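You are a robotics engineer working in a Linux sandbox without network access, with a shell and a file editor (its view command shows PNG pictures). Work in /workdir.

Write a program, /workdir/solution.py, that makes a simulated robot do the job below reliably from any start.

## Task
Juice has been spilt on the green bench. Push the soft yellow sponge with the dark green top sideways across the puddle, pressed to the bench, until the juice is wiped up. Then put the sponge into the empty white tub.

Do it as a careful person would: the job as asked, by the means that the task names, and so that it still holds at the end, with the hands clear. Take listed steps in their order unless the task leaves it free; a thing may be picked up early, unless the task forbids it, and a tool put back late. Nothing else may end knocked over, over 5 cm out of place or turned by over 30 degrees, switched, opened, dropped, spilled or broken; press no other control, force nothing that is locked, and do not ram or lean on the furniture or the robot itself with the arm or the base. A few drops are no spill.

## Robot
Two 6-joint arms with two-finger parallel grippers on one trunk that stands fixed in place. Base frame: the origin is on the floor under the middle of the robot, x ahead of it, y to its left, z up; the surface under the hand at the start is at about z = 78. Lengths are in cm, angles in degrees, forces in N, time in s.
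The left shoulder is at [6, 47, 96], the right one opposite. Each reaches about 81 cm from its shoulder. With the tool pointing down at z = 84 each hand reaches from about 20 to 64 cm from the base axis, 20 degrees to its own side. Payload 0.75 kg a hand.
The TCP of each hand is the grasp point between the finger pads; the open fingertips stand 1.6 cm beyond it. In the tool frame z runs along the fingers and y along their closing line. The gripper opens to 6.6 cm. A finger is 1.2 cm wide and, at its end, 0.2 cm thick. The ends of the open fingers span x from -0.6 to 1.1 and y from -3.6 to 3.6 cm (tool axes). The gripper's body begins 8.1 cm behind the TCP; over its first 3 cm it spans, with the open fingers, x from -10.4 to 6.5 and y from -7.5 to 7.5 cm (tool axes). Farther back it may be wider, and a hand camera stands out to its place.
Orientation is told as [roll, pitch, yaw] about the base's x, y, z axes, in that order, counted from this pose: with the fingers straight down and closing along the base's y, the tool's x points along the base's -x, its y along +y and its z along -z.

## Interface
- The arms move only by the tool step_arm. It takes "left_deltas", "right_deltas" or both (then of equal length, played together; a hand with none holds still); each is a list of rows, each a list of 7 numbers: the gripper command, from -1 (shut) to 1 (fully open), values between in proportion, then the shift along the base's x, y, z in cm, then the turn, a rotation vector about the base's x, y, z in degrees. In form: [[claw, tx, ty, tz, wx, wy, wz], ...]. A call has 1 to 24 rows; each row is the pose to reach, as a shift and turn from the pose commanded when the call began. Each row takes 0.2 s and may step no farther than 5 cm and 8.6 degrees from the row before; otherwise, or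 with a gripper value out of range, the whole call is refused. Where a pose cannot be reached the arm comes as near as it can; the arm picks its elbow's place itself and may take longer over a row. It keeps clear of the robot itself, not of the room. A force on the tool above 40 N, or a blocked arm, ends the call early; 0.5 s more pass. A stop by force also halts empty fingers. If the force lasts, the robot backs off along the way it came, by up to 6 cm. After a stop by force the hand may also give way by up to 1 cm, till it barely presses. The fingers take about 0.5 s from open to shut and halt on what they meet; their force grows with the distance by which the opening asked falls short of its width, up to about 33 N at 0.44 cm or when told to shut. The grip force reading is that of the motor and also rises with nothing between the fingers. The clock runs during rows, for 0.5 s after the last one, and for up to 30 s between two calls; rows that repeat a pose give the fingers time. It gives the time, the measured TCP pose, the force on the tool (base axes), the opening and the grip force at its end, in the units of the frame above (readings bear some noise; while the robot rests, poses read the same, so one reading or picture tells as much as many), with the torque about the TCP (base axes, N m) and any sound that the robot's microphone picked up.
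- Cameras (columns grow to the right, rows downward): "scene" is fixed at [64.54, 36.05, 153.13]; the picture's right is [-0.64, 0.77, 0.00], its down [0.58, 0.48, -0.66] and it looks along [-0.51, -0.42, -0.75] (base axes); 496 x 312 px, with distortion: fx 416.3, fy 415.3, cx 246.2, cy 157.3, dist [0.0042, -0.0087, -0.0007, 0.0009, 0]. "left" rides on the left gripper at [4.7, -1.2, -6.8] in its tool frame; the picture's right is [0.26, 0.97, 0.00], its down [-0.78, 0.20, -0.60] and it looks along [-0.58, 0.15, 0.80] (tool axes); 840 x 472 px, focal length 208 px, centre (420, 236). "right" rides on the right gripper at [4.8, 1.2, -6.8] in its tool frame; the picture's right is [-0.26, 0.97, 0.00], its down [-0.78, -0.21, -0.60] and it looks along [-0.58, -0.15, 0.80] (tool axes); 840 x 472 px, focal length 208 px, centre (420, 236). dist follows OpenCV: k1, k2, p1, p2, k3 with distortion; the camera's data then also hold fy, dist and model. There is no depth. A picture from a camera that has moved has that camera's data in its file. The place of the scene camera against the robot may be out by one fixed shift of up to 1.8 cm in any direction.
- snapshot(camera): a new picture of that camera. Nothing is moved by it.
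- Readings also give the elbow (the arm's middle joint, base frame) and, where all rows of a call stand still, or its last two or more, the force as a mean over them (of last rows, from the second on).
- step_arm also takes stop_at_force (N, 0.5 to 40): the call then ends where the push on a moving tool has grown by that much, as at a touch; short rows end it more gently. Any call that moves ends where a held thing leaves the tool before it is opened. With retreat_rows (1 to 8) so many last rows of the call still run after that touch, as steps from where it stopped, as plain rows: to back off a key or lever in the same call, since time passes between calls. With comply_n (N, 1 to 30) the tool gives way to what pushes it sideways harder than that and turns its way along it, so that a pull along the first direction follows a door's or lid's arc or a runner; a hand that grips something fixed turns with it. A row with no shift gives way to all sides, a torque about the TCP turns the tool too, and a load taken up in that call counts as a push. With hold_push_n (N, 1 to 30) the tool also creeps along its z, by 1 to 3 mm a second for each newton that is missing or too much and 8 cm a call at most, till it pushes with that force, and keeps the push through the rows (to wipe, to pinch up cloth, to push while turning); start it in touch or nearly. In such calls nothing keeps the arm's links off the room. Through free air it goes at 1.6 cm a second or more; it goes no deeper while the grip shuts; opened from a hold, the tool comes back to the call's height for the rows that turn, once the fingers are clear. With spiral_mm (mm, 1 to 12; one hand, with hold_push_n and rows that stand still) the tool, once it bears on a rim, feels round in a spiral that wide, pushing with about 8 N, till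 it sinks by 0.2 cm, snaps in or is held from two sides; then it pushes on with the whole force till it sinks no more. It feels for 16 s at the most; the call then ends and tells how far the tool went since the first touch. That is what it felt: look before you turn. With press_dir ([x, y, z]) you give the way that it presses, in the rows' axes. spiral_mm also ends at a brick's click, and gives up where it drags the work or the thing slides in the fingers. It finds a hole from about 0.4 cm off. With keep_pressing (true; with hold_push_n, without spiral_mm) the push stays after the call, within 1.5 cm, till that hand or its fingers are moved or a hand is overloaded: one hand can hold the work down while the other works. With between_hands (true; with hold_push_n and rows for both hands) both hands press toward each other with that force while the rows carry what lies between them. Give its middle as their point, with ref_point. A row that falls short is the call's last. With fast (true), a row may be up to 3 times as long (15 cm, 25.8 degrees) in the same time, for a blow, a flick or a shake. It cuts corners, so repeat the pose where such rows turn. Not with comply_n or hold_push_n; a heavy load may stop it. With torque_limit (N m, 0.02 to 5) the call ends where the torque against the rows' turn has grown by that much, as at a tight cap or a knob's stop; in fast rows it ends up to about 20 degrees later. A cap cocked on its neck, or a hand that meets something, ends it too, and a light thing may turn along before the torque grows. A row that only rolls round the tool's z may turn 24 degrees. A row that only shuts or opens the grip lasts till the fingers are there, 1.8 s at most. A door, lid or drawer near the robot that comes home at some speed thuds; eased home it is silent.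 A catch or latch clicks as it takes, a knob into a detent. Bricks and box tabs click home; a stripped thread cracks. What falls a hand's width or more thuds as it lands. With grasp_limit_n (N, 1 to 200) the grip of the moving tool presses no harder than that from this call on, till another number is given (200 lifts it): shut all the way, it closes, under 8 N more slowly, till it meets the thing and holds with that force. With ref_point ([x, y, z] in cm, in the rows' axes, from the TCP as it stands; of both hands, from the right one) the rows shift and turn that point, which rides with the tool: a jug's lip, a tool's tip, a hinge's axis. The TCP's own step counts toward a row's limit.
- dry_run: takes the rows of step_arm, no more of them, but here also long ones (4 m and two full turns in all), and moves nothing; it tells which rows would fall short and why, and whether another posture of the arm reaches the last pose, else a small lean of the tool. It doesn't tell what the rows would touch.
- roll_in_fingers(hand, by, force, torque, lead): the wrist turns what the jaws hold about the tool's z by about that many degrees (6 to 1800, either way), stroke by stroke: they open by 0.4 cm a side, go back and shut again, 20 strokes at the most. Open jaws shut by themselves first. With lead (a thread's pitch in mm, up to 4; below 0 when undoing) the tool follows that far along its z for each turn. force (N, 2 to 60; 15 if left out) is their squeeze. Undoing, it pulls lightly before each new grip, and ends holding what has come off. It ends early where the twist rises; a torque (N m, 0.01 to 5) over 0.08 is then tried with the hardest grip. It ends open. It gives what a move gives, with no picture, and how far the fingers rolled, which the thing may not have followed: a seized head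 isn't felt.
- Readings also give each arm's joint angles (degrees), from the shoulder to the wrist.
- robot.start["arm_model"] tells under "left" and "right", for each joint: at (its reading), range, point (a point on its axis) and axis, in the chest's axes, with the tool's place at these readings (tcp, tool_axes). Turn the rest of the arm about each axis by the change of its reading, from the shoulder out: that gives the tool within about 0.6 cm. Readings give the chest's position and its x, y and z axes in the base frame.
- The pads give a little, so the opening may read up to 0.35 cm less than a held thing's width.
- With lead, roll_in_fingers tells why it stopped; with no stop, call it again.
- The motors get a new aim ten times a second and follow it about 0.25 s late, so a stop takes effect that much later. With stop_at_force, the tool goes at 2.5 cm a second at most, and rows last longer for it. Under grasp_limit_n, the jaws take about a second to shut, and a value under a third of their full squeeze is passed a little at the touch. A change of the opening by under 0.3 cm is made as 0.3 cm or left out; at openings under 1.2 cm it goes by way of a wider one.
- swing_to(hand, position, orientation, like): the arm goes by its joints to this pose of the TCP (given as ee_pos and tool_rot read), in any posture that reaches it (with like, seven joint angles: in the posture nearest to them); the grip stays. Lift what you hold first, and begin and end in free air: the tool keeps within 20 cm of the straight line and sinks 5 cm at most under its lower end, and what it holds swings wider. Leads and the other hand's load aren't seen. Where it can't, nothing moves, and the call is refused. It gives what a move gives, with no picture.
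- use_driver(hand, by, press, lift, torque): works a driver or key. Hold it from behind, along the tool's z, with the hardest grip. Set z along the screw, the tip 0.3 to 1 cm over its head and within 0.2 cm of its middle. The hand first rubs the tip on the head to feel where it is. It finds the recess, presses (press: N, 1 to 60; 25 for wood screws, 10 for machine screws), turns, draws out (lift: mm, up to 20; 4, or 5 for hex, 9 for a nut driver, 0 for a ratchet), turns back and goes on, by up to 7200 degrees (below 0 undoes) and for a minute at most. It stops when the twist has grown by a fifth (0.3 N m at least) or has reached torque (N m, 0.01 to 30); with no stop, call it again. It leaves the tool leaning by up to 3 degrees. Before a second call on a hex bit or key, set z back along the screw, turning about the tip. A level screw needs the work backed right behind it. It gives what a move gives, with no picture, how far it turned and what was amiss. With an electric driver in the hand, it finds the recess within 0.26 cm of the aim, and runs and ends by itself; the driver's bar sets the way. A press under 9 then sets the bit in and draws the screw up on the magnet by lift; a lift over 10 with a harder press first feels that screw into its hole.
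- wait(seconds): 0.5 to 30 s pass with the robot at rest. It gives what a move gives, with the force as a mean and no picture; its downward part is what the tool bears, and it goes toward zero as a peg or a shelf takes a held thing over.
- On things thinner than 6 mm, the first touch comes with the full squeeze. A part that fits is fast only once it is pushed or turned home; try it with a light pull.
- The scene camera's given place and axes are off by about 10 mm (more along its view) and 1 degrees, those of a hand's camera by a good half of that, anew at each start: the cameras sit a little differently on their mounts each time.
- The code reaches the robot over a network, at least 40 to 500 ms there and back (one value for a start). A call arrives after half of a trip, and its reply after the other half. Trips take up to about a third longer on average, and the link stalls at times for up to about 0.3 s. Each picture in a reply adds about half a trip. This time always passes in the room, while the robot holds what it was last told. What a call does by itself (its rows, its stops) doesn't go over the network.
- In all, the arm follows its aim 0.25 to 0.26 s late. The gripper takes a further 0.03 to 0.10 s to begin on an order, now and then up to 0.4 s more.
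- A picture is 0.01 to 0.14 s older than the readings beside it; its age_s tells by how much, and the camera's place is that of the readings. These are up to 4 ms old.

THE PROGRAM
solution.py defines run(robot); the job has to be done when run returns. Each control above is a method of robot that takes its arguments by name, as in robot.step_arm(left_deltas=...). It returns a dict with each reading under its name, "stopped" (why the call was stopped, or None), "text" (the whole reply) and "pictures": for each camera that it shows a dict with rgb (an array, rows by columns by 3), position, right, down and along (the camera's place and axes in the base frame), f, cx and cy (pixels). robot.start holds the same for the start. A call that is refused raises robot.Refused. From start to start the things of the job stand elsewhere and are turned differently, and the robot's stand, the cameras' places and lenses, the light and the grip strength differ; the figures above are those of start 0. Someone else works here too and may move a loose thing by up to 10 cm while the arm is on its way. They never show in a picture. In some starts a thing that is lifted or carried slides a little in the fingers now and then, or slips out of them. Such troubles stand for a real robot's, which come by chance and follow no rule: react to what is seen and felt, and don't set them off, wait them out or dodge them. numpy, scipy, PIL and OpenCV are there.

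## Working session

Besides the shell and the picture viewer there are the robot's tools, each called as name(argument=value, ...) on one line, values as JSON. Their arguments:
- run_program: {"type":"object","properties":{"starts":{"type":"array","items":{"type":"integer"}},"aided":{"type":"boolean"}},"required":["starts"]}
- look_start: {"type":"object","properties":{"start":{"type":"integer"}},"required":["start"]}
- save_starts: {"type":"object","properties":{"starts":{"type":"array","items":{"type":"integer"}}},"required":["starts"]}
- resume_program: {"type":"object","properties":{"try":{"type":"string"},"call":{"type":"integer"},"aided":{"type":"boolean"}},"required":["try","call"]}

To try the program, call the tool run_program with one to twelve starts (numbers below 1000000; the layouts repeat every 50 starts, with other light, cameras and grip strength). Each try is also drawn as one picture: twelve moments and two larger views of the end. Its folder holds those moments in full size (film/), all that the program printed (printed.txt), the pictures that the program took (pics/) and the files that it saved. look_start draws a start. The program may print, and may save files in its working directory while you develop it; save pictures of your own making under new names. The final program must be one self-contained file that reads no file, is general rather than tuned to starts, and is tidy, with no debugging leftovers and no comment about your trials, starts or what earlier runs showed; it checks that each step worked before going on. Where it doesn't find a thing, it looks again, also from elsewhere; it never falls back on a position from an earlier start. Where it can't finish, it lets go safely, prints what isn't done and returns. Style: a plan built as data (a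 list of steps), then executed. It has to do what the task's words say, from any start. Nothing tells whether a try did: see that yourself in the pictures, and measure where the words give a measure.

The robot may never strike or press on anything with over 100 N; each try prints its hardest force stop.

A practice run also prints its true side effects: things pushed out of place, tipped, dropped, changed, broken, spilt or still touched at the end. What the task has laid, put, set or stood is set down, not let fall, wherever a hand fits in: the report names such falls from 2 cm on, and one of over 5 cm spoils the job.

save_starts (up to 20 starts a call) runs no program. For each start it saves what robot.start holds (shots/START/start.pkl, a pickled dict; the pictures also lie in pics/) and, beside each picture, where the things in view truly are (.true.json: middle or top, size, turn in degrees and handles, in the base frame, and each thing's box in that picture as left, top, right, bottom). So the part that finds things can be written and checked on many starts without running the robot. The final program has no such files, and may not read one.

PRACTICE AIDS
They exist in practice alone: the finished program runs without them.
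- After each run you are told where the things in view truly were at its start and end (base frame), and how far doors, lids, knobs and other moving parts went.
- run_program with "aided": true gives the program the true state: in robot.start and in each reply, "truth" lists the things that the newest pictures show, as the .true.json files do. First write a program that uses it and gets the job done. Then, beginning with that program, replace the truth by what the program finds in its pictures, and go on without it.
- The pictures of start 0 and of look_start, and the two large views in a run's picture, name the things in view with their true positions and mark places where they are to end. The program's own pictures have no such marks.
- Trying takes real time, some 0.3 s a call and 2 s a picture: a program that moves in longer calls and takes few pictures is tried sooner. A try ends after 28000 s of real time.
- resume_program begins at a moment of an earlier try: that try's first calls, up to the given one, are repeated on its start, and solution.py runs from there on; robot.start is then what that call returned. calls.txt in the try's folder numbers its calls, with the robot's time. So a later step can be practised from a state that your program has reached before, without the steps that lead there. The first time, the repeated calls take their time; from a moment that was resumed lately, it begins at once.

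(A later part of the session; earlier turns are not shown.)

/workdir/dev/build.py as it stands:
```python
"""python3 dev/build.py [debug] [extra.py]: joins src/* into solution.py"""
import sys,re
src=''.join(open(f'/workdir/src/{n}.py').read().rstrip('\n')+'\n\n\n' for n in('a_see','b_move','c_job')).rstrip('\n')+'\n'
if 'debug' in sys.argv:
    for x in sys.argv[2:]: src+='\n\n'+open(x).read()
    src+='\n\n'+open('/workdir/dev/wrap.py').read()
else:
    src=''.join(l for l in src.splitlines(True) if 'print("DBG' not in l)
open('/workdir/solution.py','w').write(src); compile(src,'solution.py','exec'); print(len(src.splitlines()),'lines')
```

```bash
cd /workdir && cat src/b_move.py
```

```text
# ---------------------------------------------------------------- moving

JOINTS = [0, 1, 3, 4, 5, 6]     # the readings' third joint is fixed
SLACK = np.array([0.15, 0.8, 0.45, 0.3, 0.3, 0.2])   # how far friction keeps each joint behind its aim
WRIST_LENGTH = 20.0
WRIST_REACH = 58.0              # from the shoulder, with the elbow still bent
CAMERA_PLACE = np.array([4.8, 0.0, -6.8])
LEANS = np.arange(0.0, 39.0, 2.0)
LOOK_Z = BENCH_Z + 20
TRAVEL_Z = BENCH_Z + 12         # the open fingers pass over the things on the bench
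MOST_ROWS = 20
FIRST_DOUBT, LATER_DOUBT = np.array([4.0, 4.0, 0.6]), np.array([1.5, 1.5, 0.3])   # of a hand's tilt and height


class Hand:
    """One arm. It is sent to true poses; what it has learnt about its own errors is taken off."""

    def __init__(self, robot, side, readings):
        self.robot, self.side, self.readings = robot, side, readings
        model, chest = robot.start["arm_model"][side], np.array(robot.start["chest position"])
        self.model_angles = np.array(model["at"])[JOINTS]
        self.model_points = np.array(model["point"])[JOINTS] + chest
        self.model_axes = np.array(model["axis"])[JOINTS]
        self.model_tool = np.array(model["tcp"]) + chest, np.array(model["tool_axes"]).T
        self.shoulder = self.model_points[1]
        self.opening = FULL_OPENING
        self.drag = np.zeros(6)                 # the side, -1 to 1, on which each joint's slack is taken up
        self.mount, self.mount_shifts = np.zeros(3), []
        self.tilt, self.rise, self.doubt = np.zeros(2), 0.0, FIRST_DOUBT
        self.view(robot.start["pictures"][side])

    def read(self, name):
        return self.readings[f"{self.side}_{name}"]

    def read_tool(self):
        axes = Rotation.from_euler("xyz", self.read("tool_rot"), degrees=True).as_matrix() @ TOOL_DOWN
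        return np.array(self.read("ee_pos")), axes

    def azimuth(self, point):
        return bearing(point[:2] - self.shoulder[:2])

    def error(self, point, tilt=None):
        """The turn from the read to the true tool. It goes round with the arm."""
        tilt, azimuth = self.tilt if tilt is None else tilt, self.azimuth(point)
        return turn(np.r_[tilt[0] * heading(azimuth) + tilt[1] * heading(azimuth + 90), 0])

    @property
    def pose(self):
        tcp, axes = self.read_tool()
        yaw, roll, pitch = Rotation.from_matrix(self.error(tcp) @ axes @ TOOL_DOWN).as_euler("ZXY", degrees=True)
        return make_pose(tcp, tcp[2] + self.rise, self.azimuth(tcp) + wrap(yaw - self.azimuth(tcp)), -pitch, roll)

    @property
    def holds(self):
        return self.opening < FULL_OPENING and self.read("gripper_force") > 1.0

    def reaches(self, pose, spare=0.0):
        lean, roll = heading(pose[4]), heading(pose[5])
        fingers = np.r_[lean[1] * heading(pose[3]) + lean[0] * roll[1] * heading(pose[3] + 90), -lean[0] * roll[0]]
        wrist = pose[:3] - WRIST_LENGTH * fingers
        return np.linalg.norm(wrist - self.shoulder) < WRIST_REACH - spare

    def pose_along(self, xy, z, yaw, leans=LEANS, spare=0.0):
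        """The most upright pose within reach that heads outward along the line of this yaw, or None."""
        yaw = self.azimuth(xy) + wrap(yaw - self.azimuth(xy), 180)
        poses = (make_pose(xy, z, yaw, lean) for lean in leans)
        return next((pose for pose in poses if self.reaches(pose, spare)), None)

    def pose_to_see(self, xy, z=LOOK_Z):
        """A pose from which this bench point shows clear of the fingers, or None."""
        yaw = self.azimuth(xy)
        for lean in LEANS:
            camera = tool_axes(make_pose(xy, z, yaw, lean)) @ CAMERA_PLACE
            ahead = (z + camera[2] - BENCH_Z) * np.tan(np.radians(lean + 8))
            pose = make_pose(xy - camera[:2] - ahead * heading(yaw), z, yaw, lean)
            if self.reaches(pose):
                return pose
        return None

    def view(self, picture=None):
        view = View(picture or self.robot.snapshot(camera=self.side)["pictures"][self.side], self)
        if self.opening == FULL_OPENING and view.tcp[2] > BENCH_Z + 6 and len(self.mount_shifts) < 7:
            shift = view.mount_shift()
            if shift is not None:
                self.mount_shifts.append(shift)
                self.mount = np.median(self.mount_shifts, 0)
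        return view

    def learn(self, sighting):
        """Take over the tilt and height errors from a thing whose outline was well seen."""
        change = np.r_[sighting.tilt - self.tilt, sighting.rise - self.rise]
        if (np.abs(change) < 2 * self.doubt).all():
            self.tilt, self.rise, self.doubt = sighting.tilt, sighting.rise, LATER_DOUBT
        else:
            self.doubt = FIRST_DOUBT

    def kinematics(self, angles):
        """The tool's place and axes at these joint angles, and its Jacobian per degree."""
        axes, origin, joints = np.eye(3), np.zeros(3), []
        for point, axis, change in zip(self.model_points, self.model_axes, angles - self.model_angles):
            joints.append((axes @ point + origin, axes @ axis))
            turned = axes @ turn(axis * change)
            axes, origin = turned, origin + (axes - turned) @ point
        tcp = axes @ self.model_tool[0] + origin
        points, directions = map(np.array, zip(*joints))
        return tcp, axes @ self.model_tool[1], np.c_[np.radians(np.cross(directions, tcp - points)), directions].T

    def joints_for(self, tcp, axes, angles):
        weight = np.array([1, 1, 1, 0.35, 0.35, 0.35])
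        for _ in range(4):
            at, at_axes, jacobian = self.kinematics(angles)
            weighted, miss = weight[:, None] * jacobian, weight * np.r_[tcp - at, turn_between(at_axes, axes)]
            angles = angles + np.linalg.solve(weighted.T @ weighted + 1e-3 * np.eye(6), weighted.T @ miss)
        return angles, jacobian

    def aims(self, poses, in_air):
        """What to command for the poses. In free air, each aim leads the joints by their slack."""
        angles, aims = np.array(self.read("joint angles"))[JOINTS], []
        for pose in poses:
            tcp, axes = pose[:3] - [0, 0, self.rise], self.error(pose).T @ tool_axes(pose)
            reached, jacobian = self.joints_for(tcp, axes, angles)
            if aims and in_air:
                self.drag += (np.sign(reached - angles) - self.drag) * np.minimum(1, np.abs(reached - angles) / 0.3)
            angles, lead = reached, jacobian @ (SLACK * self.drag)
            aim = tcp + lead[:3], turn(lead[3:]) @ axes
            if aims:
                shift, swing = aim[0] - aims[-1][0], turn_between(aims[-1][1], aim[1])
                if np.linalg.norm(shift) > 4.9 or np.linalg.norm(swing) > 8.5:
                    aims.append((aim[0] - shift / 2, turn(-swing / 2) @ aim[1]))
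            aims.append(aim)
        return aims

    def follow(self, waypoints, step=3.0, **options):
        """Go through the poses, by rows of at most this step."""
        for _ in range(5):
            poses = [self.pose]
            for goal in waypoints:
                change = goal - poses[-1]
                rows = max(np.linalg.norm(change[:3]) / step, np.linalg.norm(change[3:]) / min(7, 4 * step))
                poses += list(np.linspace(poses[-1], goal, max(1, int(np.ceil(rows))) + 1)[1:])
            aims = self.aims(poses, in_air=not options)
            batches = (aims[first:first + 1 + MOST_ROWS] for first in range(0, len(aims) - 1, MOST_ROWS))
            if all(self.send([np.r_[tcp - start[0], turn_between(start[1], axes)] for tcp, axes in rest], **options)
                   for start, *rest in batches):
                return
            if not self.holds:
                raise Trouble(f"the sponge slipped out of the {self.side} hand")
            passed = np.linalg.norm((np.array(poses) - self.pose) * [1, 1, 1, 0.2, 0.2, 0.2], axis=1).argmin()
            waypoints = poses[passed + 1:] or poses[-1:]
        raise Trouble(f"the sponge keeps sliding in the {self.side} hand")

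    def go(self, pose, tolerance=1.5, step=3.0, via=()):
        self.follow([*via, pose], step)
        for _ in range(2):
            if np.linalg.norm(self.pose[:3] - pose[:3]) > tolerance:
                self.follow([pose], step)
        if np.linalg.norm(self.pose[:3] - pose[:3]) > tolerance + 1.5:
            raise Trouble(f"the {self.side} hand did not get where it was sent")

    def glide(self, pose):
        """Go slowly and in short legs, each of which makes up for what the one before has strayed."""
        start = self.pose
        for share in (0.15, 0.35, 0.65, 1.0):
            self.follow([start + share * (pose - start)], step=0.6)

    def above(self, pose, z):
        """The pose at this height, drawn toward the shoulder as far as the reach demands."""
        pose = at_height(pose, z)
        while not self.reaches(pose, -1.0):
            pose[:2] -= 0.5 * heading(self.azimuth(pose))
        return pose

    def lift(self, z, step=2.0):
        self.go(self.above(self.pose, z), step=step)

    def travel(self, pose, tolerance=1.5):
        """Go to a pose over the things on the bench."""
        here = self.pose
        far = np.linalg.norm(pose[:2] - here[:2]) > 3 or abs(pose[3] - here[3]) > 20
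        self.go(pose, tolerance, via=[self.above(end, TRAVEL_Z) for end in (here, pose) if far and end[2] < TRAVEL_Z])

    def set_opening(self, opening):
        """On the soft sponge, the opening sets the squeeze."""
        openings = np.linspace(self.opening, opening, 4)[1:]
        self.opening = opening
        for _ in range(3):
            if self.send([np.zeros(6)] * len(openings), openings):
                return
            openings = [opening] * 2

    def send(self, moves, openings=None, **options):
        """Run the rows. False if they ended because the sponge gave in the fingers, which it may do without leaving."""
        openings = [self.opening] * len(moves) if openings is None else openings
        rows = [[float(2 * opening / FULL_OPENING - 1), *map(float, move)] for opening, move in zip(openings, moves)]
        try:
            reply = self.robot.step_arm(**{f"{self.side}_deltas": rows}, **options)
        except self.robot.Refused as refusal:
            raise Trouble(f"a move was refused ({refusal})") from refusal
        self.readings.update(reply)
        if reply["stopped"]:
            self.drag[:] = 0
            if "held thing" not in reply["stopped"]:
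                raise Trouble(f"a move was stopped ({reply['stopped']})")
        return not reply["stopped"]
```

```bash
cd /workdir && cat src/c_job.py
```

```text
# ---------------------------------------------------------------- the bench

# In tool axes: the flanks of the open fingers, the near edge of the gripper's body, and the camera.
HAND_OUTLINE = np.array([[0, side * (4.0 + 0.42 * back), FINGER_TIP - back] for side in (-1, 1) for back in range(10)]
                        + [[6.5, across, -8.1] for across in (-7.5, -4, 4, 7.5)] + [[6.5, 0, -5.5]])


def convex_cover(points):
    """The cells of GRID within the convex hull of bench points."""
    cells = np.int32(np.round((points - GRID[0, 0]) / CELL))[:, ::-1]
    return cv2.fillConvexPoly(np.zeros(GRID.shape[:2], np.uint8), cv2.convexHull(cells), 1) > 0


def signed_distances(taken):
    return CELL * (distance_transform_edt(~taken) - distance_transform_edt(taken))


class BenchMap:
    """Which parts of the bench have been seen to be free."""

    def __init__(self):
        self.bare, self.spill, self.tub = np.zeros((3, *GRID.shape[:2]), bool)
        self.distances = self.clearances = np.zeros(self.bare.shape)
        self.blur = np.full(self.bare.shape, np.inf)    # how far a tilt of the camera displaces each cell, per radian

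    def add_view(self, view):
        """Each cell is judged by the latest view that saw it nearly as well as any did."""
        camera, _ = view.camera()
        height, aside = camera[2] - BENCH_Z, np.linalg.norm(GRID - camera[:2], axis=-1)
        blur = height + aside ** 2 / height
        bare = view.from_above(view.bench) > 0.5
        veiled = grow(view.robot | view.green | view.yellow, 4)
        taken = without_specks(view.from_above(~view.bench & ~veiled) > 0.5)
        judged = (aside < min(24, 1.4 * height)) & (bare | taken) & (blur < 1.2 * self.blur)
        self.bare[judged] = bare[judged]
        self.blur[judged] = np.minimum(self.blur, blur)[judged]
        self.measure()

    def add_thing(self, shape, seen):
        """The sponge stands on free bench. The tub is drawn in, since its walls mirror the bench's colour."""
        distance = shape.distance(GRID, seen.xy, seen.yaw)
        if shape is SPONGE:
            self.bare |= distance < 1.5
        else:
            self.tub = distance < 0.5
        self.measure()

    def add_spill(self, outline):
        self.spill |= grow(convex_cover(outline), 3)
        self.measure()

    def measure(self):
        """The sponge must keep to the bench; the hand may also stand out over its near edge."""
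        taken = without_specks(~without_specks(self.bare | self.spill))
        extent = convex_cover(GRID[~taken]) if not taken.all() else ~taken
        off_edge = (extent.cumsum(0) < 3) & extent.any(0)
        self.distances = signed_distances(taken | self.tub)
        self.clearances = signed_distances(taken & ~off_edge | self.tub)

    def room(self, points):
        """How far the points are from the bench's edge and from anything on it."""
        return cell_values(self.distances, points)

    def room_for_sponge(self, points, yaw, flanks=()):
        """The same for the sponge, and places that far to its sides, with the TCP at the points."""
        outline = [(along, across) for along in (-4.3, -2, 2, 4.3) for across in (-3, 0, 3)]
        outline += [(0, flank) for flank in flanks]
        return self.room(np.asarray(points)[..., None, :] + np.array(outline) @ frame(yaw)).min(-1)

    def room_for_hand(self, pose):
        """How far the low parts of the open hand are from anything on the bench."""
        points = pose[:3] + HAND_OUTLINE @ tool_axes(pose).T
        return cell_values(self.clearances, points[points[:, 2] < BENCH_Z + TUB.top + 0.8, :2]).min(initial=9.0)

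    def free_stretch(self, line, yaw, opening):
        """The ends of the part of a line of points on which the held sponge meets nothing."""
        room = self.room_for_sponge(line, yaw, np.array([-1, 1]) * (opening / 2 + 2.7))
        best = np.argmax(np.minimum(room, 1.0) - 0.01 * np.linalg.norm(line - line.mean(0), axis=1))
        stops = np.r_[-1, np.flatnonzero(room < min(0.7, room[best] - 0.5)), len(line)]
        return line[[stops[stops < best].max() + 1, stops[stops > best].min() - 1]]

    def detour(self, start, goal):
        """The point by way of which a low carry keeps farthest from other things."""
        ways = (start + goal) / 2 + np.mgrid[-10:11:2, -10:11:2].reshape(2, -1).T
        paths = np.concatenate([np.linspace(start, ways, 12), np.linspace(ways, goal, 12)])
        steps = np.linalg.norm(np.diff(paths, axis=0), axis=-1)
        return ways[(steps * (1 + (7.5 - self.room(paths[1:])).clip(0) ** 2)).sum(0).argmin()]


# ---------------------------------------------------------------- the job

HOVER_Z = BENCH_Z + SPONGE.top + FINGER_TIP + 2.2
GRIP_DEPTH = 2.1                # of the fingertips under the sponge's top
GRIP_OPENING = 3.8
GRIP_LEANS = LEANS[LEANS < 27]
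GRIP_SETBACK = 0.9              # from the sponge's middle toward the end by which the fingers leave it
# One finger's way in: its gap to the sponge's side, its depth, and the roll that keeps the other finger high.
ENTRY = [(0.8, -1.2, 20), (0.8, 0.3, 18), (0.5, 0.9, 16), (-0.1, 0.9, 14), (-0.4, 0.9, 10), (-1.0, 0.9, 0)]
SLIDE_OFF = 5.5                 # how far the open fingers slide along the sponge to be past its end
CARRY_LIFT, TUB_LIFT = 3.0, TUB.top + 2.0
TIPS_IN_TUB = 2.2               # the least height at which the fingers can open inside the tub's rim
PRESS = dict(hold_push_n=5.0, press_dir=[0, 0, -1])
RUN_OUT = 4.8                   # of a stroke beyond the juice
DROPS = 0.6                     # cm² of juice that count as wiped up


def finger_beside(hover, side, gap, depth, roll):
    """The pose that has one fingertip this far beside and under the top edge of the sponge below the hover pose."""
    beside = shifted(hover, -GRIP_SETBACK, side * (FULL_OPENING / 2 + gap))
    return tip_pose(beside[:2], SPONGE.top - depth, hover[3], hover[4], -side * roll, side)


class Job:
    def __init__(self, robot):
        self.robot = robot
        readings = dict(robot.start)
        self.hands = {side: Hand(robot, side, readings) for side in ("left", "right")}
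        self.roles = dict(self.hands)
        self.middle = np.array([self.hands["left"].shoulder[0] + 30, 0.0])
        self.bench = BenchMap()
        self.seen = {}          # the latest sighting of each shape
        self.site = None        # where the puddle lay
        self.juice = None       # outline points of the juice as last seen
        self.held_at = None     # the hand's pose when it took the sponge off the bench
        self.stowed = False     # whether the sponge was last seen in the tub

    def sponge_is_out(self):
        return not self.stowed

    # looking

    def look(self, hand):
        """The map is drawn by the wiping hand alone, so that it shares that hand's errors."""
        view = hand.view()
        if hand.side == "right":
            self.bench.add_view(view)
        return view

    def sight(self, hand, shape):
        view = self.look(hand)
        seen = view.find(shape)
        print("DBG sight", shape.name, seen)
        if seen and seen.whole and np.linalg.norm(seen.xy - view.tcp[:2]) < 8:
            hand.learn(seen)
        return seen

    def note(self, shape, seen):
        self.seen[shape] = seen
        self.bench.add_thing(shape, seen)

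    def guesses(self, hand, spot, last=None):
        """Places to look at: the last known one, what each camera suggests, then all within reach."""
        if last:
            yield last.xy
        for camera in (hand.side, "scene", *(side for side in self.hands if side != hand.side)):
            found = spot(View(self.robot.snapshot(camera=camera)["pictures"][camera], self.hands.get(camera)))
            if found:
                yield found.xy
        for radius, azimuth in ((42, 45), (56, 55), (56, 35), (40, 20), (64, 48)):
            yield hand.shoulder[:2] + radius * heading(-np.sign(hand.shoulder[1]) * azimuth)

    def search(self, hand, name, guesses, spot):
        """Look at each guess from above, and follow up what shows there until it is right under the camera."""
        for guess in guesses:
            for _ in range(3):
                pose = hand.pose_to_see(guess)
                if pose is None:
                    break
                hand.travel(pose)
                found = spot()
                if not found:
                    break
                if np.linalg.norm(found.xy - guess) < 3 and found.whole:
                    return found
                guess = found.xy
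        raise Trouble(f"the {name} was not found")

    def locate(self, hand, shape):
        guesses = self.guesses(hand, lambda view: view.find(shape), self.seen.get(shape))
        self.note(shape, self.search(hand, shape.name, guesses, lambda: self.sight(hand, shape)))

    def find_sponge(self, hand):
        self.locate(hand, SPONGE)

    def find_tub(self, hand):
        self.locate(hand, TUB)

    def watch_tub(self):
        """See from where the hands are whether the tub has been moved."""
        for hand in self.hands.values():
            seen = hand.view().find(TUB)
            print("DBG watch", hand.side, seen)
            if seen and seen.whole:
                if not seen.agrees(self.seen[TUB], 2.3, 8):
                    self.note(TUB, seen)
                return

    def look_into_tub(self, hand):
        self.find_tub(hand)
        tub, view = self.seen[TUB], hand.view()
        distance = TUB.distance(GRID, tub.xy, tub.yaw)
        inside = view.area(view.green | view.yellow, TUB.top, distance < -1.0)
        on_rim = view.area(view.green | view.yellow, TUB.top, np.abs(distance + 0.5) < 0.3)
        print("DBG in tub", inside, on_rim)
        self.stowed = inside > 18 and on_rim < 2

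    def check_stowed(self, hand):
        self.look_into_tub(hand)
        if not self.stowed:
            raise Trouble("the sponge does not lie in the tub")

    def survey_middle(self, hand):
        for pose in (make_pose(self.middle - [3, 7], LOOK_Z, 0), hand.pose_to_see(self.middle)):
            hand.travel(pose)
            self.look(hand)

    def find_juice(self, hand):
        puddle = self.search(hand, "puddle", self.guesses(hand, View.puddle), lambda: self.look(hand).puddle())
        self.site, self.juice = puddle.xy, puddle.outline
        self.bench.add_spill(puddle.outline)
        print("DBG puddle", puddle.xy, puddle.area)

    def check_dry(self, hand):
        hand.travel(hand.pose_to_see(self.site))
        sponge = self.seen[SPONGE]
        patches = [patch for patch in hand.view().juice()
                   if np.linalg.norm(patch.xy - self.site) < 14 and self.bench.room([patch.xy])[0] > -0.5
                   and SPONGE.distance(patch.xy, sponge.xy, sponge.yaw) > 2]
        print("DBG left", [(patch.xy.round(1), round(patch.area, 2)) for patch in patches])
        if sum(patch.area for patch in patches) > DROPS:
            self.juice = np.concatenate([patch.outline for patch in patches])
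            self.bench.add_spill(self.juice)
            raise Trouble("some juice is left")

    # taking and leaving the sponge

    def check_held(self, hand):
        if not hand.holds:
            raise Trouble(f"the sponge is not in the {hand.side} hand")

    def hover_over_sponge(self, hand):
        """Come close over the sponge and follow it until it lies still."""
        for _ in range(7):
            before, rise = self.seen[SPONGE], hand.rise
            poses = (hand.pose_along(before.xy, HOVER_Z, before.yaw, GRIP_LEANS, spare) for spare in (2.5, 0.0))
            pose = next((pose for pose in poses if pose is not None), None)
            if pose is None:
                raise OutOfReach(f"the sponge is too far for the {hand.side} hand")
            hand.travel(pose, 0.7)
            seen = self.sight(hand, SPONGE)
            if not seen:
                break
            self.note(SPONGE, seen)
            if seen.whole and seen.agrees(before, 0.5, 4) and abs(seen.rise - rise) < 0.3:
                return make_pose(seen.xy, HOVER_Z, pose[3] + wrap(seen.yaw - pose[3], 180), pose[4])
        raise Trouble("the sponge did not stay under the hand")

    def room_to_enter(self, hover, side):
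        stages = ENTRY[1], (ENTRY[-1][0], GRIP_DEPTH, 0)
        return min(self.bench.room_for_hand(finger_beside(hover, side, *stage)) for stage in stages)

    def take_sponge(self, hand):
        """The sponge only just fits the jaws: one finger goes down beside it and nudges it under the other."""
        hover = self.hover_over_sponge(hand)

        def merit(side):
            pose = finger_beside(hover, side, *ENTRY[0])
            stretch = side * np.sin(np.radians(hand.azimuth(pose) - pose[3]))
            return min(1.5, self.room_to_enter(hover, side)) + 9 * hand.reaches(pose) - 0.5 * stretch

        side = max((-1, 1), key=merit)
        stages = [finger_beside(hover, side, *stage) for stage in ENTRY]
        hand.go(stages[0], 0.6)
        for stage in stages[1:]:
            hand.follow([stage], step=0.4)
        if self.misses_sponge(hand):
            raise Trouble("the fingers did not get round the sponge")
        hand.go(finger_beside(hover, side, ENTRY[-1][0], GRIP_DEPTH, 0), 0.4, step=0.5)
        self.held_at = hand.pose
        print("DBG held_at", self.held_at, hand.tilt, hand.rise)
        hand.set_opening(GRIP_OPENING)
        self.check_held(hand)
        hand.lift(self.held_at[2] + CARRY_LIFT)
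        self.check_held(hand)

    def misses_sponge(self, hand):
        """Whether the sponge is seen to be tipped, or not to lie midway between the open fingers."""
        here = hand.pose
        seen = hand.view().outline(self.seen[SPONGE].shape, (shifted(here, GRIP_SETBACK)[:2], here[3]))
        print("DBG entry", seen and (frame(here[3]) @ (seen.xy - here[:2]), seen.coverage, seen.rise - hand.rise, wrap(seen.yaw - here[3], 180)))
        return bool(seen) and (abs(seen.rise - hand.rise) > 0.75
                               or abs((seen.xy - here[:2]) @ heading(here[3] + 90)) > 0.65)

    def is_past_sponge(self, hand):
        view, here = hand.view(), hand.pose
        between = (np.abs((GRID - here[:2]) @ frame(here[3]).T) < [0.75, 2.0]).all(-1)
        print("DBG between", view.area(view.green, SPONGE.top, between))
        return view.area(view.green, SPONGE.top, between) < 1.5

    def let_go(self, hand):
        """The sponge clings to fingers that rise beside it, so they first leave it lengthwise."""
        hand.set_opening(FULL_OPENING)
        start = hand.pose
        for raised in (0.0, 0.5, -0.4) if start[2] < HOVER_Z - 1.5 else ():
            level = at_height(start, start[2] + raised)
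            if raised:
                hand.glide(level)       # this also brings back what was dragged along
            hand.glide(shifted(level, -SLIDE_OFF))
            if self.is_past_sponge(hand):
                break
        hand.lift(max(start[2], HOVER_Z + 1), step=0.8)

    def carry_low(self, hand, pose):
        """Take the sponge over a pose on the bench, by a way on which it could not fall far."""
        here, tub = hand.pose, self.seen[TUB]
        at_tub = TUB.distance(here[:2], tub.xy, tub.yaw) < 0 or here[2] > self.held_at[2] + TUB.top
        start, goal = (hand.above(end, self.held_at[2] + (TUB_LIFT if at_tub else CARRY_LIFT)) for end in (here, pose))
        way = (start + goal) / 2
        way[:2] = self.bench.detour(start[:2], goal[:2])
        hand.go(goal, 1.0, step=2.0, via=[start, way])
        self.check_held(hand)

    def set_down(self, hand, pose):
        self.carry_low(hand, pose)
        hand.go(at_height(pose, self.held_at[2] + 0.1), 0.6, step=0.8)
        self.note(SPONGE, Sighting(SPONGE, shifted(pose, GRIP_SETBACK)[:2], pose[3], 0.0, hand.tilt, hand.rise))
        self.let_go(hand)

    def relay_merit(self, mine, theirs):
        """How good a place is for one hand to leave the sponge at and another to take it from."""
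        leaving = min(self.bench.room_for_hand(shifted(mine, -back)) for back in (0, SLIDE_OFF))
        entering = max(self.room_to_enter(theirs, side) for side in (-1, 1))
        lying = self.bench.room_for_sponge(theirs[:2], theirs[3]) + 0.5
        hiding = max(0, 12 - np.linalg.norm(theirs[:2] - self.site)) if self.site is not None else 0
        crowding = sum(max(0, 2.5 - room) ** 2 for room in (leaving, entering, lying))
        return -0.4 * crowding - (theirs[4] / 14) ** 2 - 0.1 * (mine[4] - self.held_at[4]) - 0.3 * hiding

    def hand_over(self, hand, taker):
        """Set the sponge down beside the puddle's place, where the taker can get it upright and with room to spare."""
        spots = GRID[::3, ::3].reshape(-1, 2)
        spots = spots[(self.bench.room(spots) > 3) & (np.linalg.norm(spots - self.middle, axis=1) < 20)]
        options = []
        for yaw in range(0, 180, 15):
            for xy in spots[self.bench.room_for_sponge(spots, yaw) > 0]:
                mine = hand.pose_along(xy, self.held_at[2], yaw, self.held_at[4] + LEANS[:5:2], spare=2.0)
                theirs = None if mine is None else taker.pose_along(xy, HOVER_Z, yaw, GRIP_LEANS[::2], spare=2.5)
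                if theirs is not None:
                    mine = shifted(mine, -GRIP_SETBACK)
                    twist = abs(mine[3] - hand.azimuth(xy)) + abs(theirs[3] - taker.azimuth(xy))
                    options.append((self.relay_merit(mine, theirs) - 0.003 * twist, mine, theirs))
        if not options:
            raise Trouble("there is no free place that both hands reach")
        print("DBG relay", max(options, key=lambda option: option[0]))
        self.set_down(hand, max(options, key=lambda option: option[0])[1])

    # wiping

    def lanes(self, yaw):
        """Lines of points across the juice: through its middle, then from its far edge to its near one."""
        spread = self.juice @ frame(yaw).T
        low, high = spread.min(0), spread.max(0)
        reach = max(1.0, (high[0] - low[0]) / 2 - 1.8)
        offsets = np.r_[0, np.linspace(reach, -reach, 1 + int(np.ceil(reach / 2.5)))]
        across = np.arange(low[1] - RUN_OUT, high[1] + RUN_OUT, CELL)
        lanes = (low[0] + high[0]) / 2 + offsets - GRIP_SETBACK
        return [np.c_[np.full(len(across), lane), across] @ frame(yaw) for lane in lanes]

    def wipe(self, hand):
        """Press the sponge on the bench beside the juice and push it across, to and fro."""
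        yaw, z = hand.azimuth(self.juice.mean(0)), self.held_at[2]
        lanes = self.lanes(yaw)
        lean = next((lean for lean in LEANS if all(hand.reaches(make_pose(point, z, yaw, lean))
                                                   for lane in lanes for point in lane[[0, -1]])), LEANS[-1])
        self.watch_tub()
        ends = self.bench.free_stretch(lanes[0], yaw, hand.opening)
        run_up = np.linalg.norm(ends - lanes[0].mean(0), axis=1)
        start = make_pose(ends[int(run_up[1] > run_up[0] + 1)], z, yaw, lean)
        self.carry_low(hand, start)
        self.look(hand)
        hand.go(start, 1.0, step=0.8)
        hand.send([np.zeros(6)] * 6, **PRESS)
        for lane in lanes:
            self.watch_tub()
            here, ends = hand.pose, self.bench.free_stretch(lane, yaw, hand.opening)
            ends = sorted(ends, key=lambda end: np.linalg.norm(end - here[:2]))
            print("DBG stroke", np.array(ends).ravel(), yaw, lean)
            hand.follow([make_pose(end, here[2], yaw, lean) for end in ends], step=1.0, **PRESS)
            self.check_held(hand)
        hand.lift(z + CARRY_LIFT)

    # putting away

    def share_out(self):
        """The right hand takes the sponge to the tub if it easily can, otherwise the left one."""
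        self.watch_tub()
        tub = self.seen[TUB]
        easy = self.hands["right"].pose_along(tub.xy, TRAVEL_Z, tub.yaw, LEANS[:4], spare=2.5) is not None
        stowing, idle = ("right", "left") if easy else ("left", "right")
        self.roles.update(stowing=self.hands[stowing], idle=self.hands[idle])

    def over_tub(self, hand):
        """The pose in which the fingers are to open in the tub."""
        tub = self.seen[TUB]
        pose = hand.pose_along(tub.xy, TRAVEL_Z, tub.yaw, LEANS[LEANS > self.held_at[4] - 5])
        if pose is None:
            raise Trouble(f"the tub is too far for the {hand.side} hand")
        return tip_pose(tub.xy, TIPS_IN_TUB, pose[3], pose[4])

    def put_in_tub(self, hand):
        """Hold the sponge over the tub until that is seen to stand still, then lower it in."""
        clear = self.held_at[2] + TUB_LIFT
        hand.lift(clear)
        asides = list(np.sign(hand.shoulder[1]) * np.array([0.0, -6.0, 6.0]))
        for _ in range(9):
            pose = at_height(self.over_tub(hand), clear)
            hand.go(hand.above(shifted(pose, -2.0 - 0.12 * pose[4], asides[0]), clear), 1.0, step=2.0)
            self.check_held(hand)
            before, view = self.seen[TUB], hand.view()
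            seen = view.outline(TUB) or view.outline(TUB, (before.xy, before.yaw))
            print("DBG tub", asides[0], seen)
            if not seen:
                asides.append(asides.pop(0))
                continue
            self.note(TUB, seen)
            if seen.agrees(before, 0.8, 6):
                break
        else:
            raise Trouble("the tub was not seen to stand still")
        pose = self.over_tub(hand)
        hand.go(at_height(pose, clear - 0.5), 0.5, step=1.0)
        hand.go(pose, 0.4, step=0.8)
        self.note(SPONGE, Sighting(SPONGE, pose[:2], pose[3], 0.0, hand.tilt, hand.rise))
        self.let_go(hand)

    def park(self, hand):
        """Wait to the side, abreast of the tub, so that the fingers do not hide it."""
        x = np.clip(self.seen[TUB].xy[0] - 1, 30, 42) if TUB in self.seen else self.middle[0]
        hand.travel(make_pose([x, 0.66 * hand.shoulder[1]], LOOK_Z + 4, 0), 2.5)

    def free_hands(self):
        """Set down whatever is held, and lift the hands clear."""
        for hand in self.hands.values():
            try:
                if hand.holds:
                    self.set_down(hand, self.held_at)
            except Trouble as trouble:
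                print(f"While setting the sponge down, {trouble}.")
            try:
                if hand.holds:
                    self.let_go(hand)
                if hand.opening < FULL_OPENING:
                    hand.set_opening(FULL_OPENING)
                if hand.pose[2] < HOVER_Z:
                    hand.lift(HOVER_Z + 1, step=0.8)
            except Trouble as trouble:
                print(f"While letting go, {trouble}.")


# ---------------------------------------------------------------- the plan

@dataclass(frozen=True)
class Step:
    name: str
    action: object
    hands: tuple                # sides or roles
    again_from: str = None      # the step to go back to if this one fails, if not itself
    needed: object = None       # a test of whether there is anything to do


RETAKE, RESTOW = "find the sponge", "choose the hand for the tub"
PLAN = [
    Step("gauge the right hand on the sponge", Job.find_sponge, ("right",)),
    Step("clear the right hand", Job.park, ("right",)),
    Step("find the tub", Job.find_tub, ("left",)),
    Step("clear the left hand", Job.park, ("left",)),
    Step("look for free bench", Job.survey_middle, ("right",)),
    Step("find the juice", Job.find_juice, ("right",)),
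    Step(RETAKE, Job.find_sponge, ("right",)),
    Step("take the sponge", Job.take_sponge, ("right",), RETAKE),
    Step("wipe the juice up", Job.wipe, ("right",), RETAKE),
    Step("see which hand is to take over", Job.share_out, (), RETAKE),
    Step("set the sponge down", Job.hand_over, ("right", "stowing"), RETAKE),
    Step("check that the bench is dry", Job.check_dry, ("right",), RETAKE),
    Step(RESTOW, Job.share_out, ()),
    Step("clear the other hand", Job.park, ("idle",), RESTOW),
    Step("look into the tub", Job.look_into_tub, ("stowing",), RESTOW),
    Step("find the sponge again", Job.find_sponge, ("stowing",), RESTOW, Job.sponge_is_out),
    Step("take the sponge up", Job.take_sponge, ("stowing",), RESTOW, Job.sponge_is_out),
    Step("put the sponge into the tub", Job.put_in_tub, ("stowing",), RESTOW, Job.sponge_is_out),
    Step("check that the sponge is in the tub", Job.check_stowed, ("stowing",), RESTOW),
    Step("withdraw", Job.park, ("stowing",)),
]
SETBACKS = 10


def fetch_plan(side, again_from):
    """The other hand brings the sponge within reach of the hand on this side."""
    other = "left" if side == "right" else "right"
    return [
        Step("make way", Job.park, (side,), again_from),
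        Step("find the sponge with the other hand", Job.find_sponge, (other,), again_from),
        Step("take the sponge with the other hand", Job.take_sponge, (other,), again_from),
        Step("bring the sponge within reach", Job.hand_over, (other, side), again_from),
        Step("make way again", Job.park, (other,), again_from),
    ]


def run(robot):
    job, steps, setbacks = Job(robot), list(PLAN), 0
    while steps:
        step = steps[0]
        hands = [job.roles[role] for role in step.hands]
        try:
            if not step.needed or step.needed(job):
                print("DBG step", step.name)
                step.action(job, *hands)
            steps.pop(0)
        except Trouble as trouble:
            print(f"Could not {step.name}: {trouble}.")
            job.free_hands()
            setbacks += 1
            if setbacks > SETBACKS:
                print("Giving up. Not done: " + "; ".join(each.name for each in steps) + ".")
                return
            again_from = step.again_from or step.name
            steps = PLAN[[each.name for each in PLAN].index(again_from):]
            if isinstance(trouble, OutOfReach):
                steps = fetch_plan(hands[0].side, again_from) + steps
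    print("The juice is wiped up and the sponge is in the tub.")
```

```bash
cd /workdir && cat dev/x_badentry.py && cat dev/wrap.py | head -80 && python3 dev/build.py debug dev/x_badentry.py && timeout 500 python3 dev/fake.py 13 | tail -20
```

```text
_plain_run=run
def run(robot):
    done=[]; hover=Job.hover_over_sponge; sign=1 if int(robot.start['left_ee_pos'][0]*100)%2 else -1
    def hover2(self,hand):
        p=hover(self,hand)
        if hand.side not in done:
            done.append(hand.side); print('FAULT mis-aim',hand.side,sign); return shifted(p,0,1.7*sign)
        return p
    Job.hover_over_sponge=hover2
    _plain_run(robot)
import pickle, builtins, traceback
np.set_printoptions(suppress=True, linewidth=220, precision=2)
_run, _LOG, _OUT, _TAG = run, [], [], ['start']
def print(*a):
    s=' '.join(str(x) for x in a)
    if s.startswith('DBG step'): _TAG[0]=s[9:]
    _OUT.append(s)
    if not s.startswith('DBG'): builtins.print(s)
class _Proxy:
    def __init__(s, r): s.r=r; s.start=r.start; s.Refused=r.Refused; s.n=0
    def _truth(s,x):
        for t in x.get('truth') or []:
            if t['name']=='sponge': _OUT.append('      true sponge %s top %s corners %s'%(t['centre'],t.get('top_z'),t.get('corners')))
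            if t['name']=='spare tub': _OUT.append('      true tub %s yaw %s'%(t['centre'],t.get('yaw')))
    def snapshot(s, camera):
        x=s.r.snapshot(camera=camera); s.n+=1
        y=dict(x); y['pictures']={c:dict(p,rgb=cv2.imencode('.png',p['rgb'])[1]) for c,p in x['pictures'].items()}
        _LOG.append((_TAG[0],None,s.n,y)); _OUT.append('  #%d snap %s'%(s.n,camera)); s._truth(x); return x
    def wait(s, seconds):
        x=s.r.wait(seconds=seconds); s.n+=1; _LOG.append((_TAG[0],{},s.n,x)); _OUT.append('  #%d wait'%s.n); return x
    def step_arm(s, **k):
        x=s.r.step_arm(**k); s.n+=1; _LOG.append((_TAG[0],k,s.n,x)); h='left' if 'left_deltas' in k else 'right'; rows=k[h+'_deltas']
        t=[l for l in x['text'].split('\n') if 'reach' in l or 'sound' in l or 'heard' in l]
        _OUT.append('  #%d t%.1f %s n%d d%s -> %s rot %s F %s w %.2f g %.1f %s %s %s'%(s.n,x['clock'],h[0],len(rows),np.array(rows[-1][1:4]),x[h+'_ee_pos'],x[h+'_tool_rot'],x[h+'_force'],x[h+'_grip_width'],x[h+'_gripper_force'],'P' if 'hold_push_n' in k else '',x['stopped'] or '',' '.join(t)[:200]))
        s._truth(x); return x
def run(robot):
    _LOG.append(('start',None,0,robot.start)); p=_Proxy(robot); p._truth(robot.start)
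    try: _run(p)
    except Exception: print(traceback.format_exc())
    finally:
        pickle.dump(_LOG,open('log.pkl','wb')); open('trace.txt','w').write('\n'.join(_OUT)+'\n')
1125 lines
FAULT mis-aim right -1
FAULT mis-aim left -1
The juice is wiped up and the sponge is in the tub.
13 96.8 [ 34.87  19.28 -69.  ] [ 34.3  19.5 -69. ]
```

run_program(starts=[27,12,75,64])

```text
start 27: the program ran to its end; ended at 207 s after 132 calls; force stops 0; side effects: none; picture: runs/022_start27/film.png
truly, at the start (base frame, cm): sponge middle [34.8, -29.4, 79.6]; spare tub middle [39.2, 14.4, 80.7], turned -63.0 degrees; hinge lug middle [59.2, 14.3, 79.8], turned 56.0 degrees; hinge lug middle [59.4, 13.1, 78.6], turned 59.0 degrees; hinge lug middle [59.2, 16.0, 79.4], turned -39.0 degrees; hinge lug middle [59.8, 20.5, 79.2], turned 116.0 degrees; hinge lug middle [60.7, 17.9, 79.2], turned 125.0 degrees; hinge lug middle [60.8, 15.7, 79.2], turned 178.0 degrees; hinge lug middle [60.8, 21.1, 80.1], turned -62.0 degrees; hinge lug middle [59.7, 22.3, 78.6], turned -112.0 degrees; hinge lug middle [62.9, 13.1, 79.2], turned -18.0 degrees; hinge lug middle [63.1, 17.4, 80.3], turned -43.0 degrees; hinge lug middle [64.0, 12.7, 79.5], turned 93.0 degrees; hinge lug middle [63.4, 16.5, 79.4], turned 1.0 degrees; hinge lug middle [59.2, 25.0, 79.7], turned 165.0 degrees; hinge lug middle [61.8, 20.2, 78.5], turned -178.0 degrees
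truly, at the end (base frame, cm): sponge middle [39.5, 13.8, 80.0]; spare tub middle [38.8, 15.0, 80.7], turned -62.0 degrees; rubber stamp middle [59.0, -25.0, 81.9], turned -90.0 degrees; ink pad middle [59.6, -39.0, 78.9], turned 90.0 degrees; hinge lug middle [59.2, 25.0, 79.7], turned 165.0 degrees; hinge lug middle [61.0, 29.8, 78.9], turned -92.0 degrees; hinge lug middle [59.7, 22.3, 78.6], turned -112.0 degrees; hinge lug middle [60.6, 26.7, 79.9], turned -76.0 degrees; hinge lug middle [61.0, 24.5, 80.0], turned 118.0 degrees; hinge lug middle [60.8, 21.1, 80.1], turned -62.0 degrees; hinge lug middle [59.8, 20.5, 79.2], turned 116.0 degrees; hinge lug middle [61.4, 25.0, 79.2], turned -140.0 degrees; hinge lug middle [61.5, 23.0, 78.6], turned 100.0 degrees; hinge lug middle [63.6, 28.5, 78.5], turned -130.0 degrees; hinge lug middle [59.2, 16.0, 79.4], turned -39.0 degrees; hinge lug middle [64.1, 25.8, 79.8], turned -39.0 degrees
truly, parts that move: ink pad lid turns from 0 (shut) to 180 (open) degrees: 180 at the start, 180 to 180 on the way, 180 at the end
FAULT mis-aim right 1
Could not take the sponge: the fingers did not get round the sponge.
FAULT mis-aim left 1
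Could not take the sponge up: the fingers did not get round the sponge.
The juice is wiped up and the sponge is in the tub.

start 12: the program ran to its end; ended at 190 s after 152 calls; force stops 0; side effects: tub spare was pushed out of place; picture: runs/022_start12/film.png
truly, at the start (base frame, cm): sponge middle [36.8, -31.7, 79.6]; spare tub middle [44.6, 6.6, 80.7], turned 4.0 degrees; ink pad middle [59.6, -39.0, 78.9], turned 90.0 degrees; rubber stamp middle [59.0, -25.0, 81.9], turned -90.0 degrees; ink pad lid middle [67.0, -39.0, 79.5], turned to 180.0 degrees (shut 0.0, open 180.0); hinge lug middle [60.8, 21.1, 80.1], turned -62.0 degrees; hinge lug middle [64.0, 13.1, 79.8], turned 178.0 degrees; white paper scrap middle [64.5, 4.5, 78.1], its own corners [[68.5, 3.6, 78.0], [66.4, 8.1, 78.0], [60.5, 5.4, 78.0], [62.6, 0.9, 78.0]], 100% lying open; hinge lug middle [64.7, 14.7, 79.8], turned 20.0 degrees; hinge lug middle [63.9, 17.6, 78.6], turned 169.0 degrees; turquoise parts tub middle [64.7, 20.8, 81.7], turned 82.0 degrees; hinge lug middle [63.8, 19.7, 79.6], turned -165.0 degrees; hinge lug middle [67.2, 13.5, 78.5], turned 28.0 degrees; hinge lug middle [64.4, 20.1, 79.2], turned -164.0 degrees; hinge lug middle [68.1, 11.8, 78.6], turned 111.0 degrees; hinge lug middle [68.3, 13.0, 79.4], turned 173.0 degrees
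truly, at the end (base frame, cm): sponge middle [36.8, 7.1, 80.0]; spare tub middle [35.5, 5.8, 80.7], turned 2.0 degrees; rubber stamp middle [59.0, -25.0, 81.9], turned -90.0 degrees; ink pad middle [59.6, -39.0, 78.9], turned 90.0 degrees; ink pad lid middle [67.0, -39.0, 79.5], turned to 180.0 degrees (shut 0.0, open 180.0); hinge lug middle [61.0, 29.8, 78.9], turned -92.0 degrees; turquoise parts tub middle [64.7, 20.8, 81.7], turned 82.0 degrees; hinge lug middle [65.0, 24.4, 79.4], turned -65.0 degrees; hinge lug middle [65.6, 29.2, 79.8], turned -125.0 degrees; hinge lug middle [65.7, 27.4, 79.7], turned 171.0 degrees; hinge lug middle [64.4, 20.1, 79.2], turned -164.0 degrees; hinge lug middle [63.8, 19.7, 79.6], turned -165.0 degrees; hinge lug middle [63.9, 17.6, 78.6], turned 169.0 degrees; hinge lug middle [67.5, 24.9, 79.8], turned -13.0 degrees; hinge lug middle [67.2, 22.6, 79.3], turned -129.0 degrees; hinge lug middle [67.1, 21.6, 78.6], turned -129.0 degrees
truly, parts that move: ink pad lid turns from 0 (shut) to 180 (open) degrees: 180 at the start, 180 to 180 on the way, 180 at the end
FAULT mis-aim right -1
Could not take the sponge: the fingers did not get round the sponge.
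FAULT mis-aim left -1
Could not take the sponge up: the fingers did not get round the sponge.
The juice is wiped up and the sponge is in the tub.

start 75: the program ran to its end; ended at 278 s after 182 calls; force stops 0; side effects: none; picture: runs/022_start75/film.png
truly, at the start (base frame, cm): sponge middle [34.9, -26.4, 79.6]; spare tub middle [38.9, 14.2, 80.7], turned 75.0 degrees; rubber stamp middle [54.0, -25.0, 81.9], turned -90.0 degrees; hinge lug middle [55.8, 21.1, 80.1], turned -62.0 degrees; hinge lug middle [59.0, 12.7, 79.5], turned 93.0 degrees; hinge lug middle [58.1, 17.5, 80.3], turned -43.0 degrees; hinge lug middle [58.4, 16.6, 79.4], turned 1.0 degrees; hinge lug middle [59.0, 13.2, 79.8], turned 178.0 degrees; hinge lug middle [59.7, 14.8, 79.8], turned 20.0 degrees; hinge lug middle [56.8, 20.2, 78.5], turned -178.0 degrees; white paper scrap middle [59.5, 4.5, 78.1], its own corners [[63.5, 3.6, 78.0], [61.4, 8.2, 78.0], [55.5, 5.4, 78.0], [57.6, 0.9, 78.0]], 100% lying open; hinge lug middle [60.5, 12.3, 79.7], turned 99.0 degrees; hinge lug middle [56.0, 24.5, 80.0], turned 118.0 degrees; hinge lug middle [58.9, 17.6, 78.6], turned 169.0 degrees; ink pad middle [54.6, -39.0, 78.9], turned 90.0 degrees; hinge lug middle [56.5, 23.0, 78.6], turned 100.0 degrees
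truly, at the end (base frame, cm): sponge middle [32.5, 20.7, 80.0]; spare tub middle [32.8, 21.5, 80.7], turned 76.0 degrees; rubber stamp middle [54.0, -25.0, 81.9], turned -90.0 degrees; ink pad middle [54.6, -39.0, 78.9], turned 90.0 degrees; hinge lug middle [55.6, 26.7, 79.9], turned -76.0 degrees; hinge lug middle [56.0, 24.5, 80.0], turned 118.0 degrees; hinge lug middle [55.8, 21.1, 80.1], turned -61.0 degrees; ink pad lid middle [62.0, -39.0, 79.5], turned to 180.0 degrees (shut 0.0, open 180.0); hinge lug middle [56.4, 25.0, 79.2], turned -140.0 degrees; hinge lug middle [56.5, 23.0, 78.6], turned 100.0 degrees; hinge lug middle [58.5, 28.6, 78.5], turned -130.0 degrees; hinge lug middle [59.0, 25.8, 79.8], turned -40.0 degrees; hinge lug middle [56.8, 20.2, 78.5], turned -178.0 degrees; turquoise parts tub middle [59.7, 20.8, 81.7], turned 82.0 degrees; hinge lug middle [58.4, 20.8, 79.2], turned -86.0 degrees; hinge lug middle [60.0, 24.4, 79.4], turned -65.0 degrees
truly, parts that move: ink pad lid turns from 0 (shut) to 180 (open) degrees: 180 at the start, 180 to 180 on the way, 180 at the end
FAULT mis-aim right -1
Could not take the sponge: the fingers did not get round the sponge.
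FAULT mis-aim left -1
Could not take the sponge up: the fingers did not get round the sponge.
Could not put the sponge into the tub: the tub was not seen to stand still.
The juice is wiped up and the sponge is in the tub.

start 64: the program ran to its end; ended at 186 s after 129 calls; force stops 0; side effects: none; picture: runs/022_start64/film.png
truly, at the start (base frame, cm): sponge middle [30.9, -17.7, 79.6]; spare tub middle [36.2, 9.1, 80.7], turned 92.0 degrees; rubber stamp middle [54.0, -25.0, 81.9], turned -90.0 degrees; ink pad middle [54.6, -39.0, 78.9], turned 90.0 degrees; ink pad lid middle [62.0, -39.0, 79.5], turned to 180.0 degrees (shut 0.0, open 180.0); hinge lug middle [55.8, 21.1, 80.1], turned -62.0 degrees; white paper scrap middle [59.5, 4.5, 78.1], its own corners [[63.5, 3.6, 78.0], [61.4, 8.2, 78.0], [55.5, 5.4, 78.0], [57.6, 0.9, 78.0]], 100% lying open; hinge lug middle [58.1, 17.5, 80.3], turned -43.0 degrees; hinge lug middle [58.4, 16.6, 79.4], turned 1.0 degrees; hinge lug middle [59.0, 13.2, 79.8], turned 178.0 degrees; hinge lug middle [59.7, 14.8, 79.8], turned 20.0 degrees; hinge lug middle [56.0, 24.5, 80.0], turned 118.0 degrees; hinge lug middle [58.9, 17.6, 78.6], turned 169.0 degrees; hinge lug middle [56.5, 23.0, 78.6], turned 100.0 degrees; turquoise parts tub middle [59.7, 20.8, 81.7], turned 82.0 degrees; hinge lug middle [58.8, 19.7, 79.6], turned -165.0 degrees
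truly, at the end (base frame, cm): sponge middle [36.0, 8.7, 80.0]; spare tub middle [36.0, 9.5, 80.7], turned 92.0 degrees; rubber stamp middle [54.0, -25.0, 81.9], turned -90.0 degrees; hinge lug middle [56.0, 29.8, 78.9], turned -92.0 degrees; ink pad middle [54.6, -39.0, 78.9], turned 90.0 degrees; hinge lug middle [58.5, 28.6, 78.5], turned -130.0 degrees; hinge lug middle [59.0, 25.8, 79.8], turned -39.0 degrees; hinge lug middle [56.8, 20.2, 78.5], turned -178.0 degrees; turquoise parts tub middle [59.7, 20.8, 81.7], turned 82.0 degrees; hinge lug middle [60.0, 24.4, 79.4], turned -65.0 degrees; hinge lug middle [60.1, 26.3, 79.2], turned -72.0 degrees; hinge lug middle [58.4, 20.8, 79.2], turned -86.0 degrees; hinge lug middle [58.1, 17.5, 80.3], turned -43.0 degrees; hinge lug middle [60.5, 29.2, 79.8], turned -125.0 degrees; hinge lug middle [60.7, 27.4, 79.7], turned 171.0 degrees; hinge lug middle [59.4, 20.1, 79.2], turned -164.0 degrees
truly, parts that move: ink pad lid turns from 0 (shut) to 180 (open) degrees: 180 at the start, 180 to 180 on the way, 180 at the end
FAULT mis-aim right 1
Could not take the sponge: the fingers did not get round the sponge.
FAULT mis-aim left 1
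Could not take the sponge up: the fingers did not get round the sponge.
The juice is wiped up and the sponge is in the tub.
```

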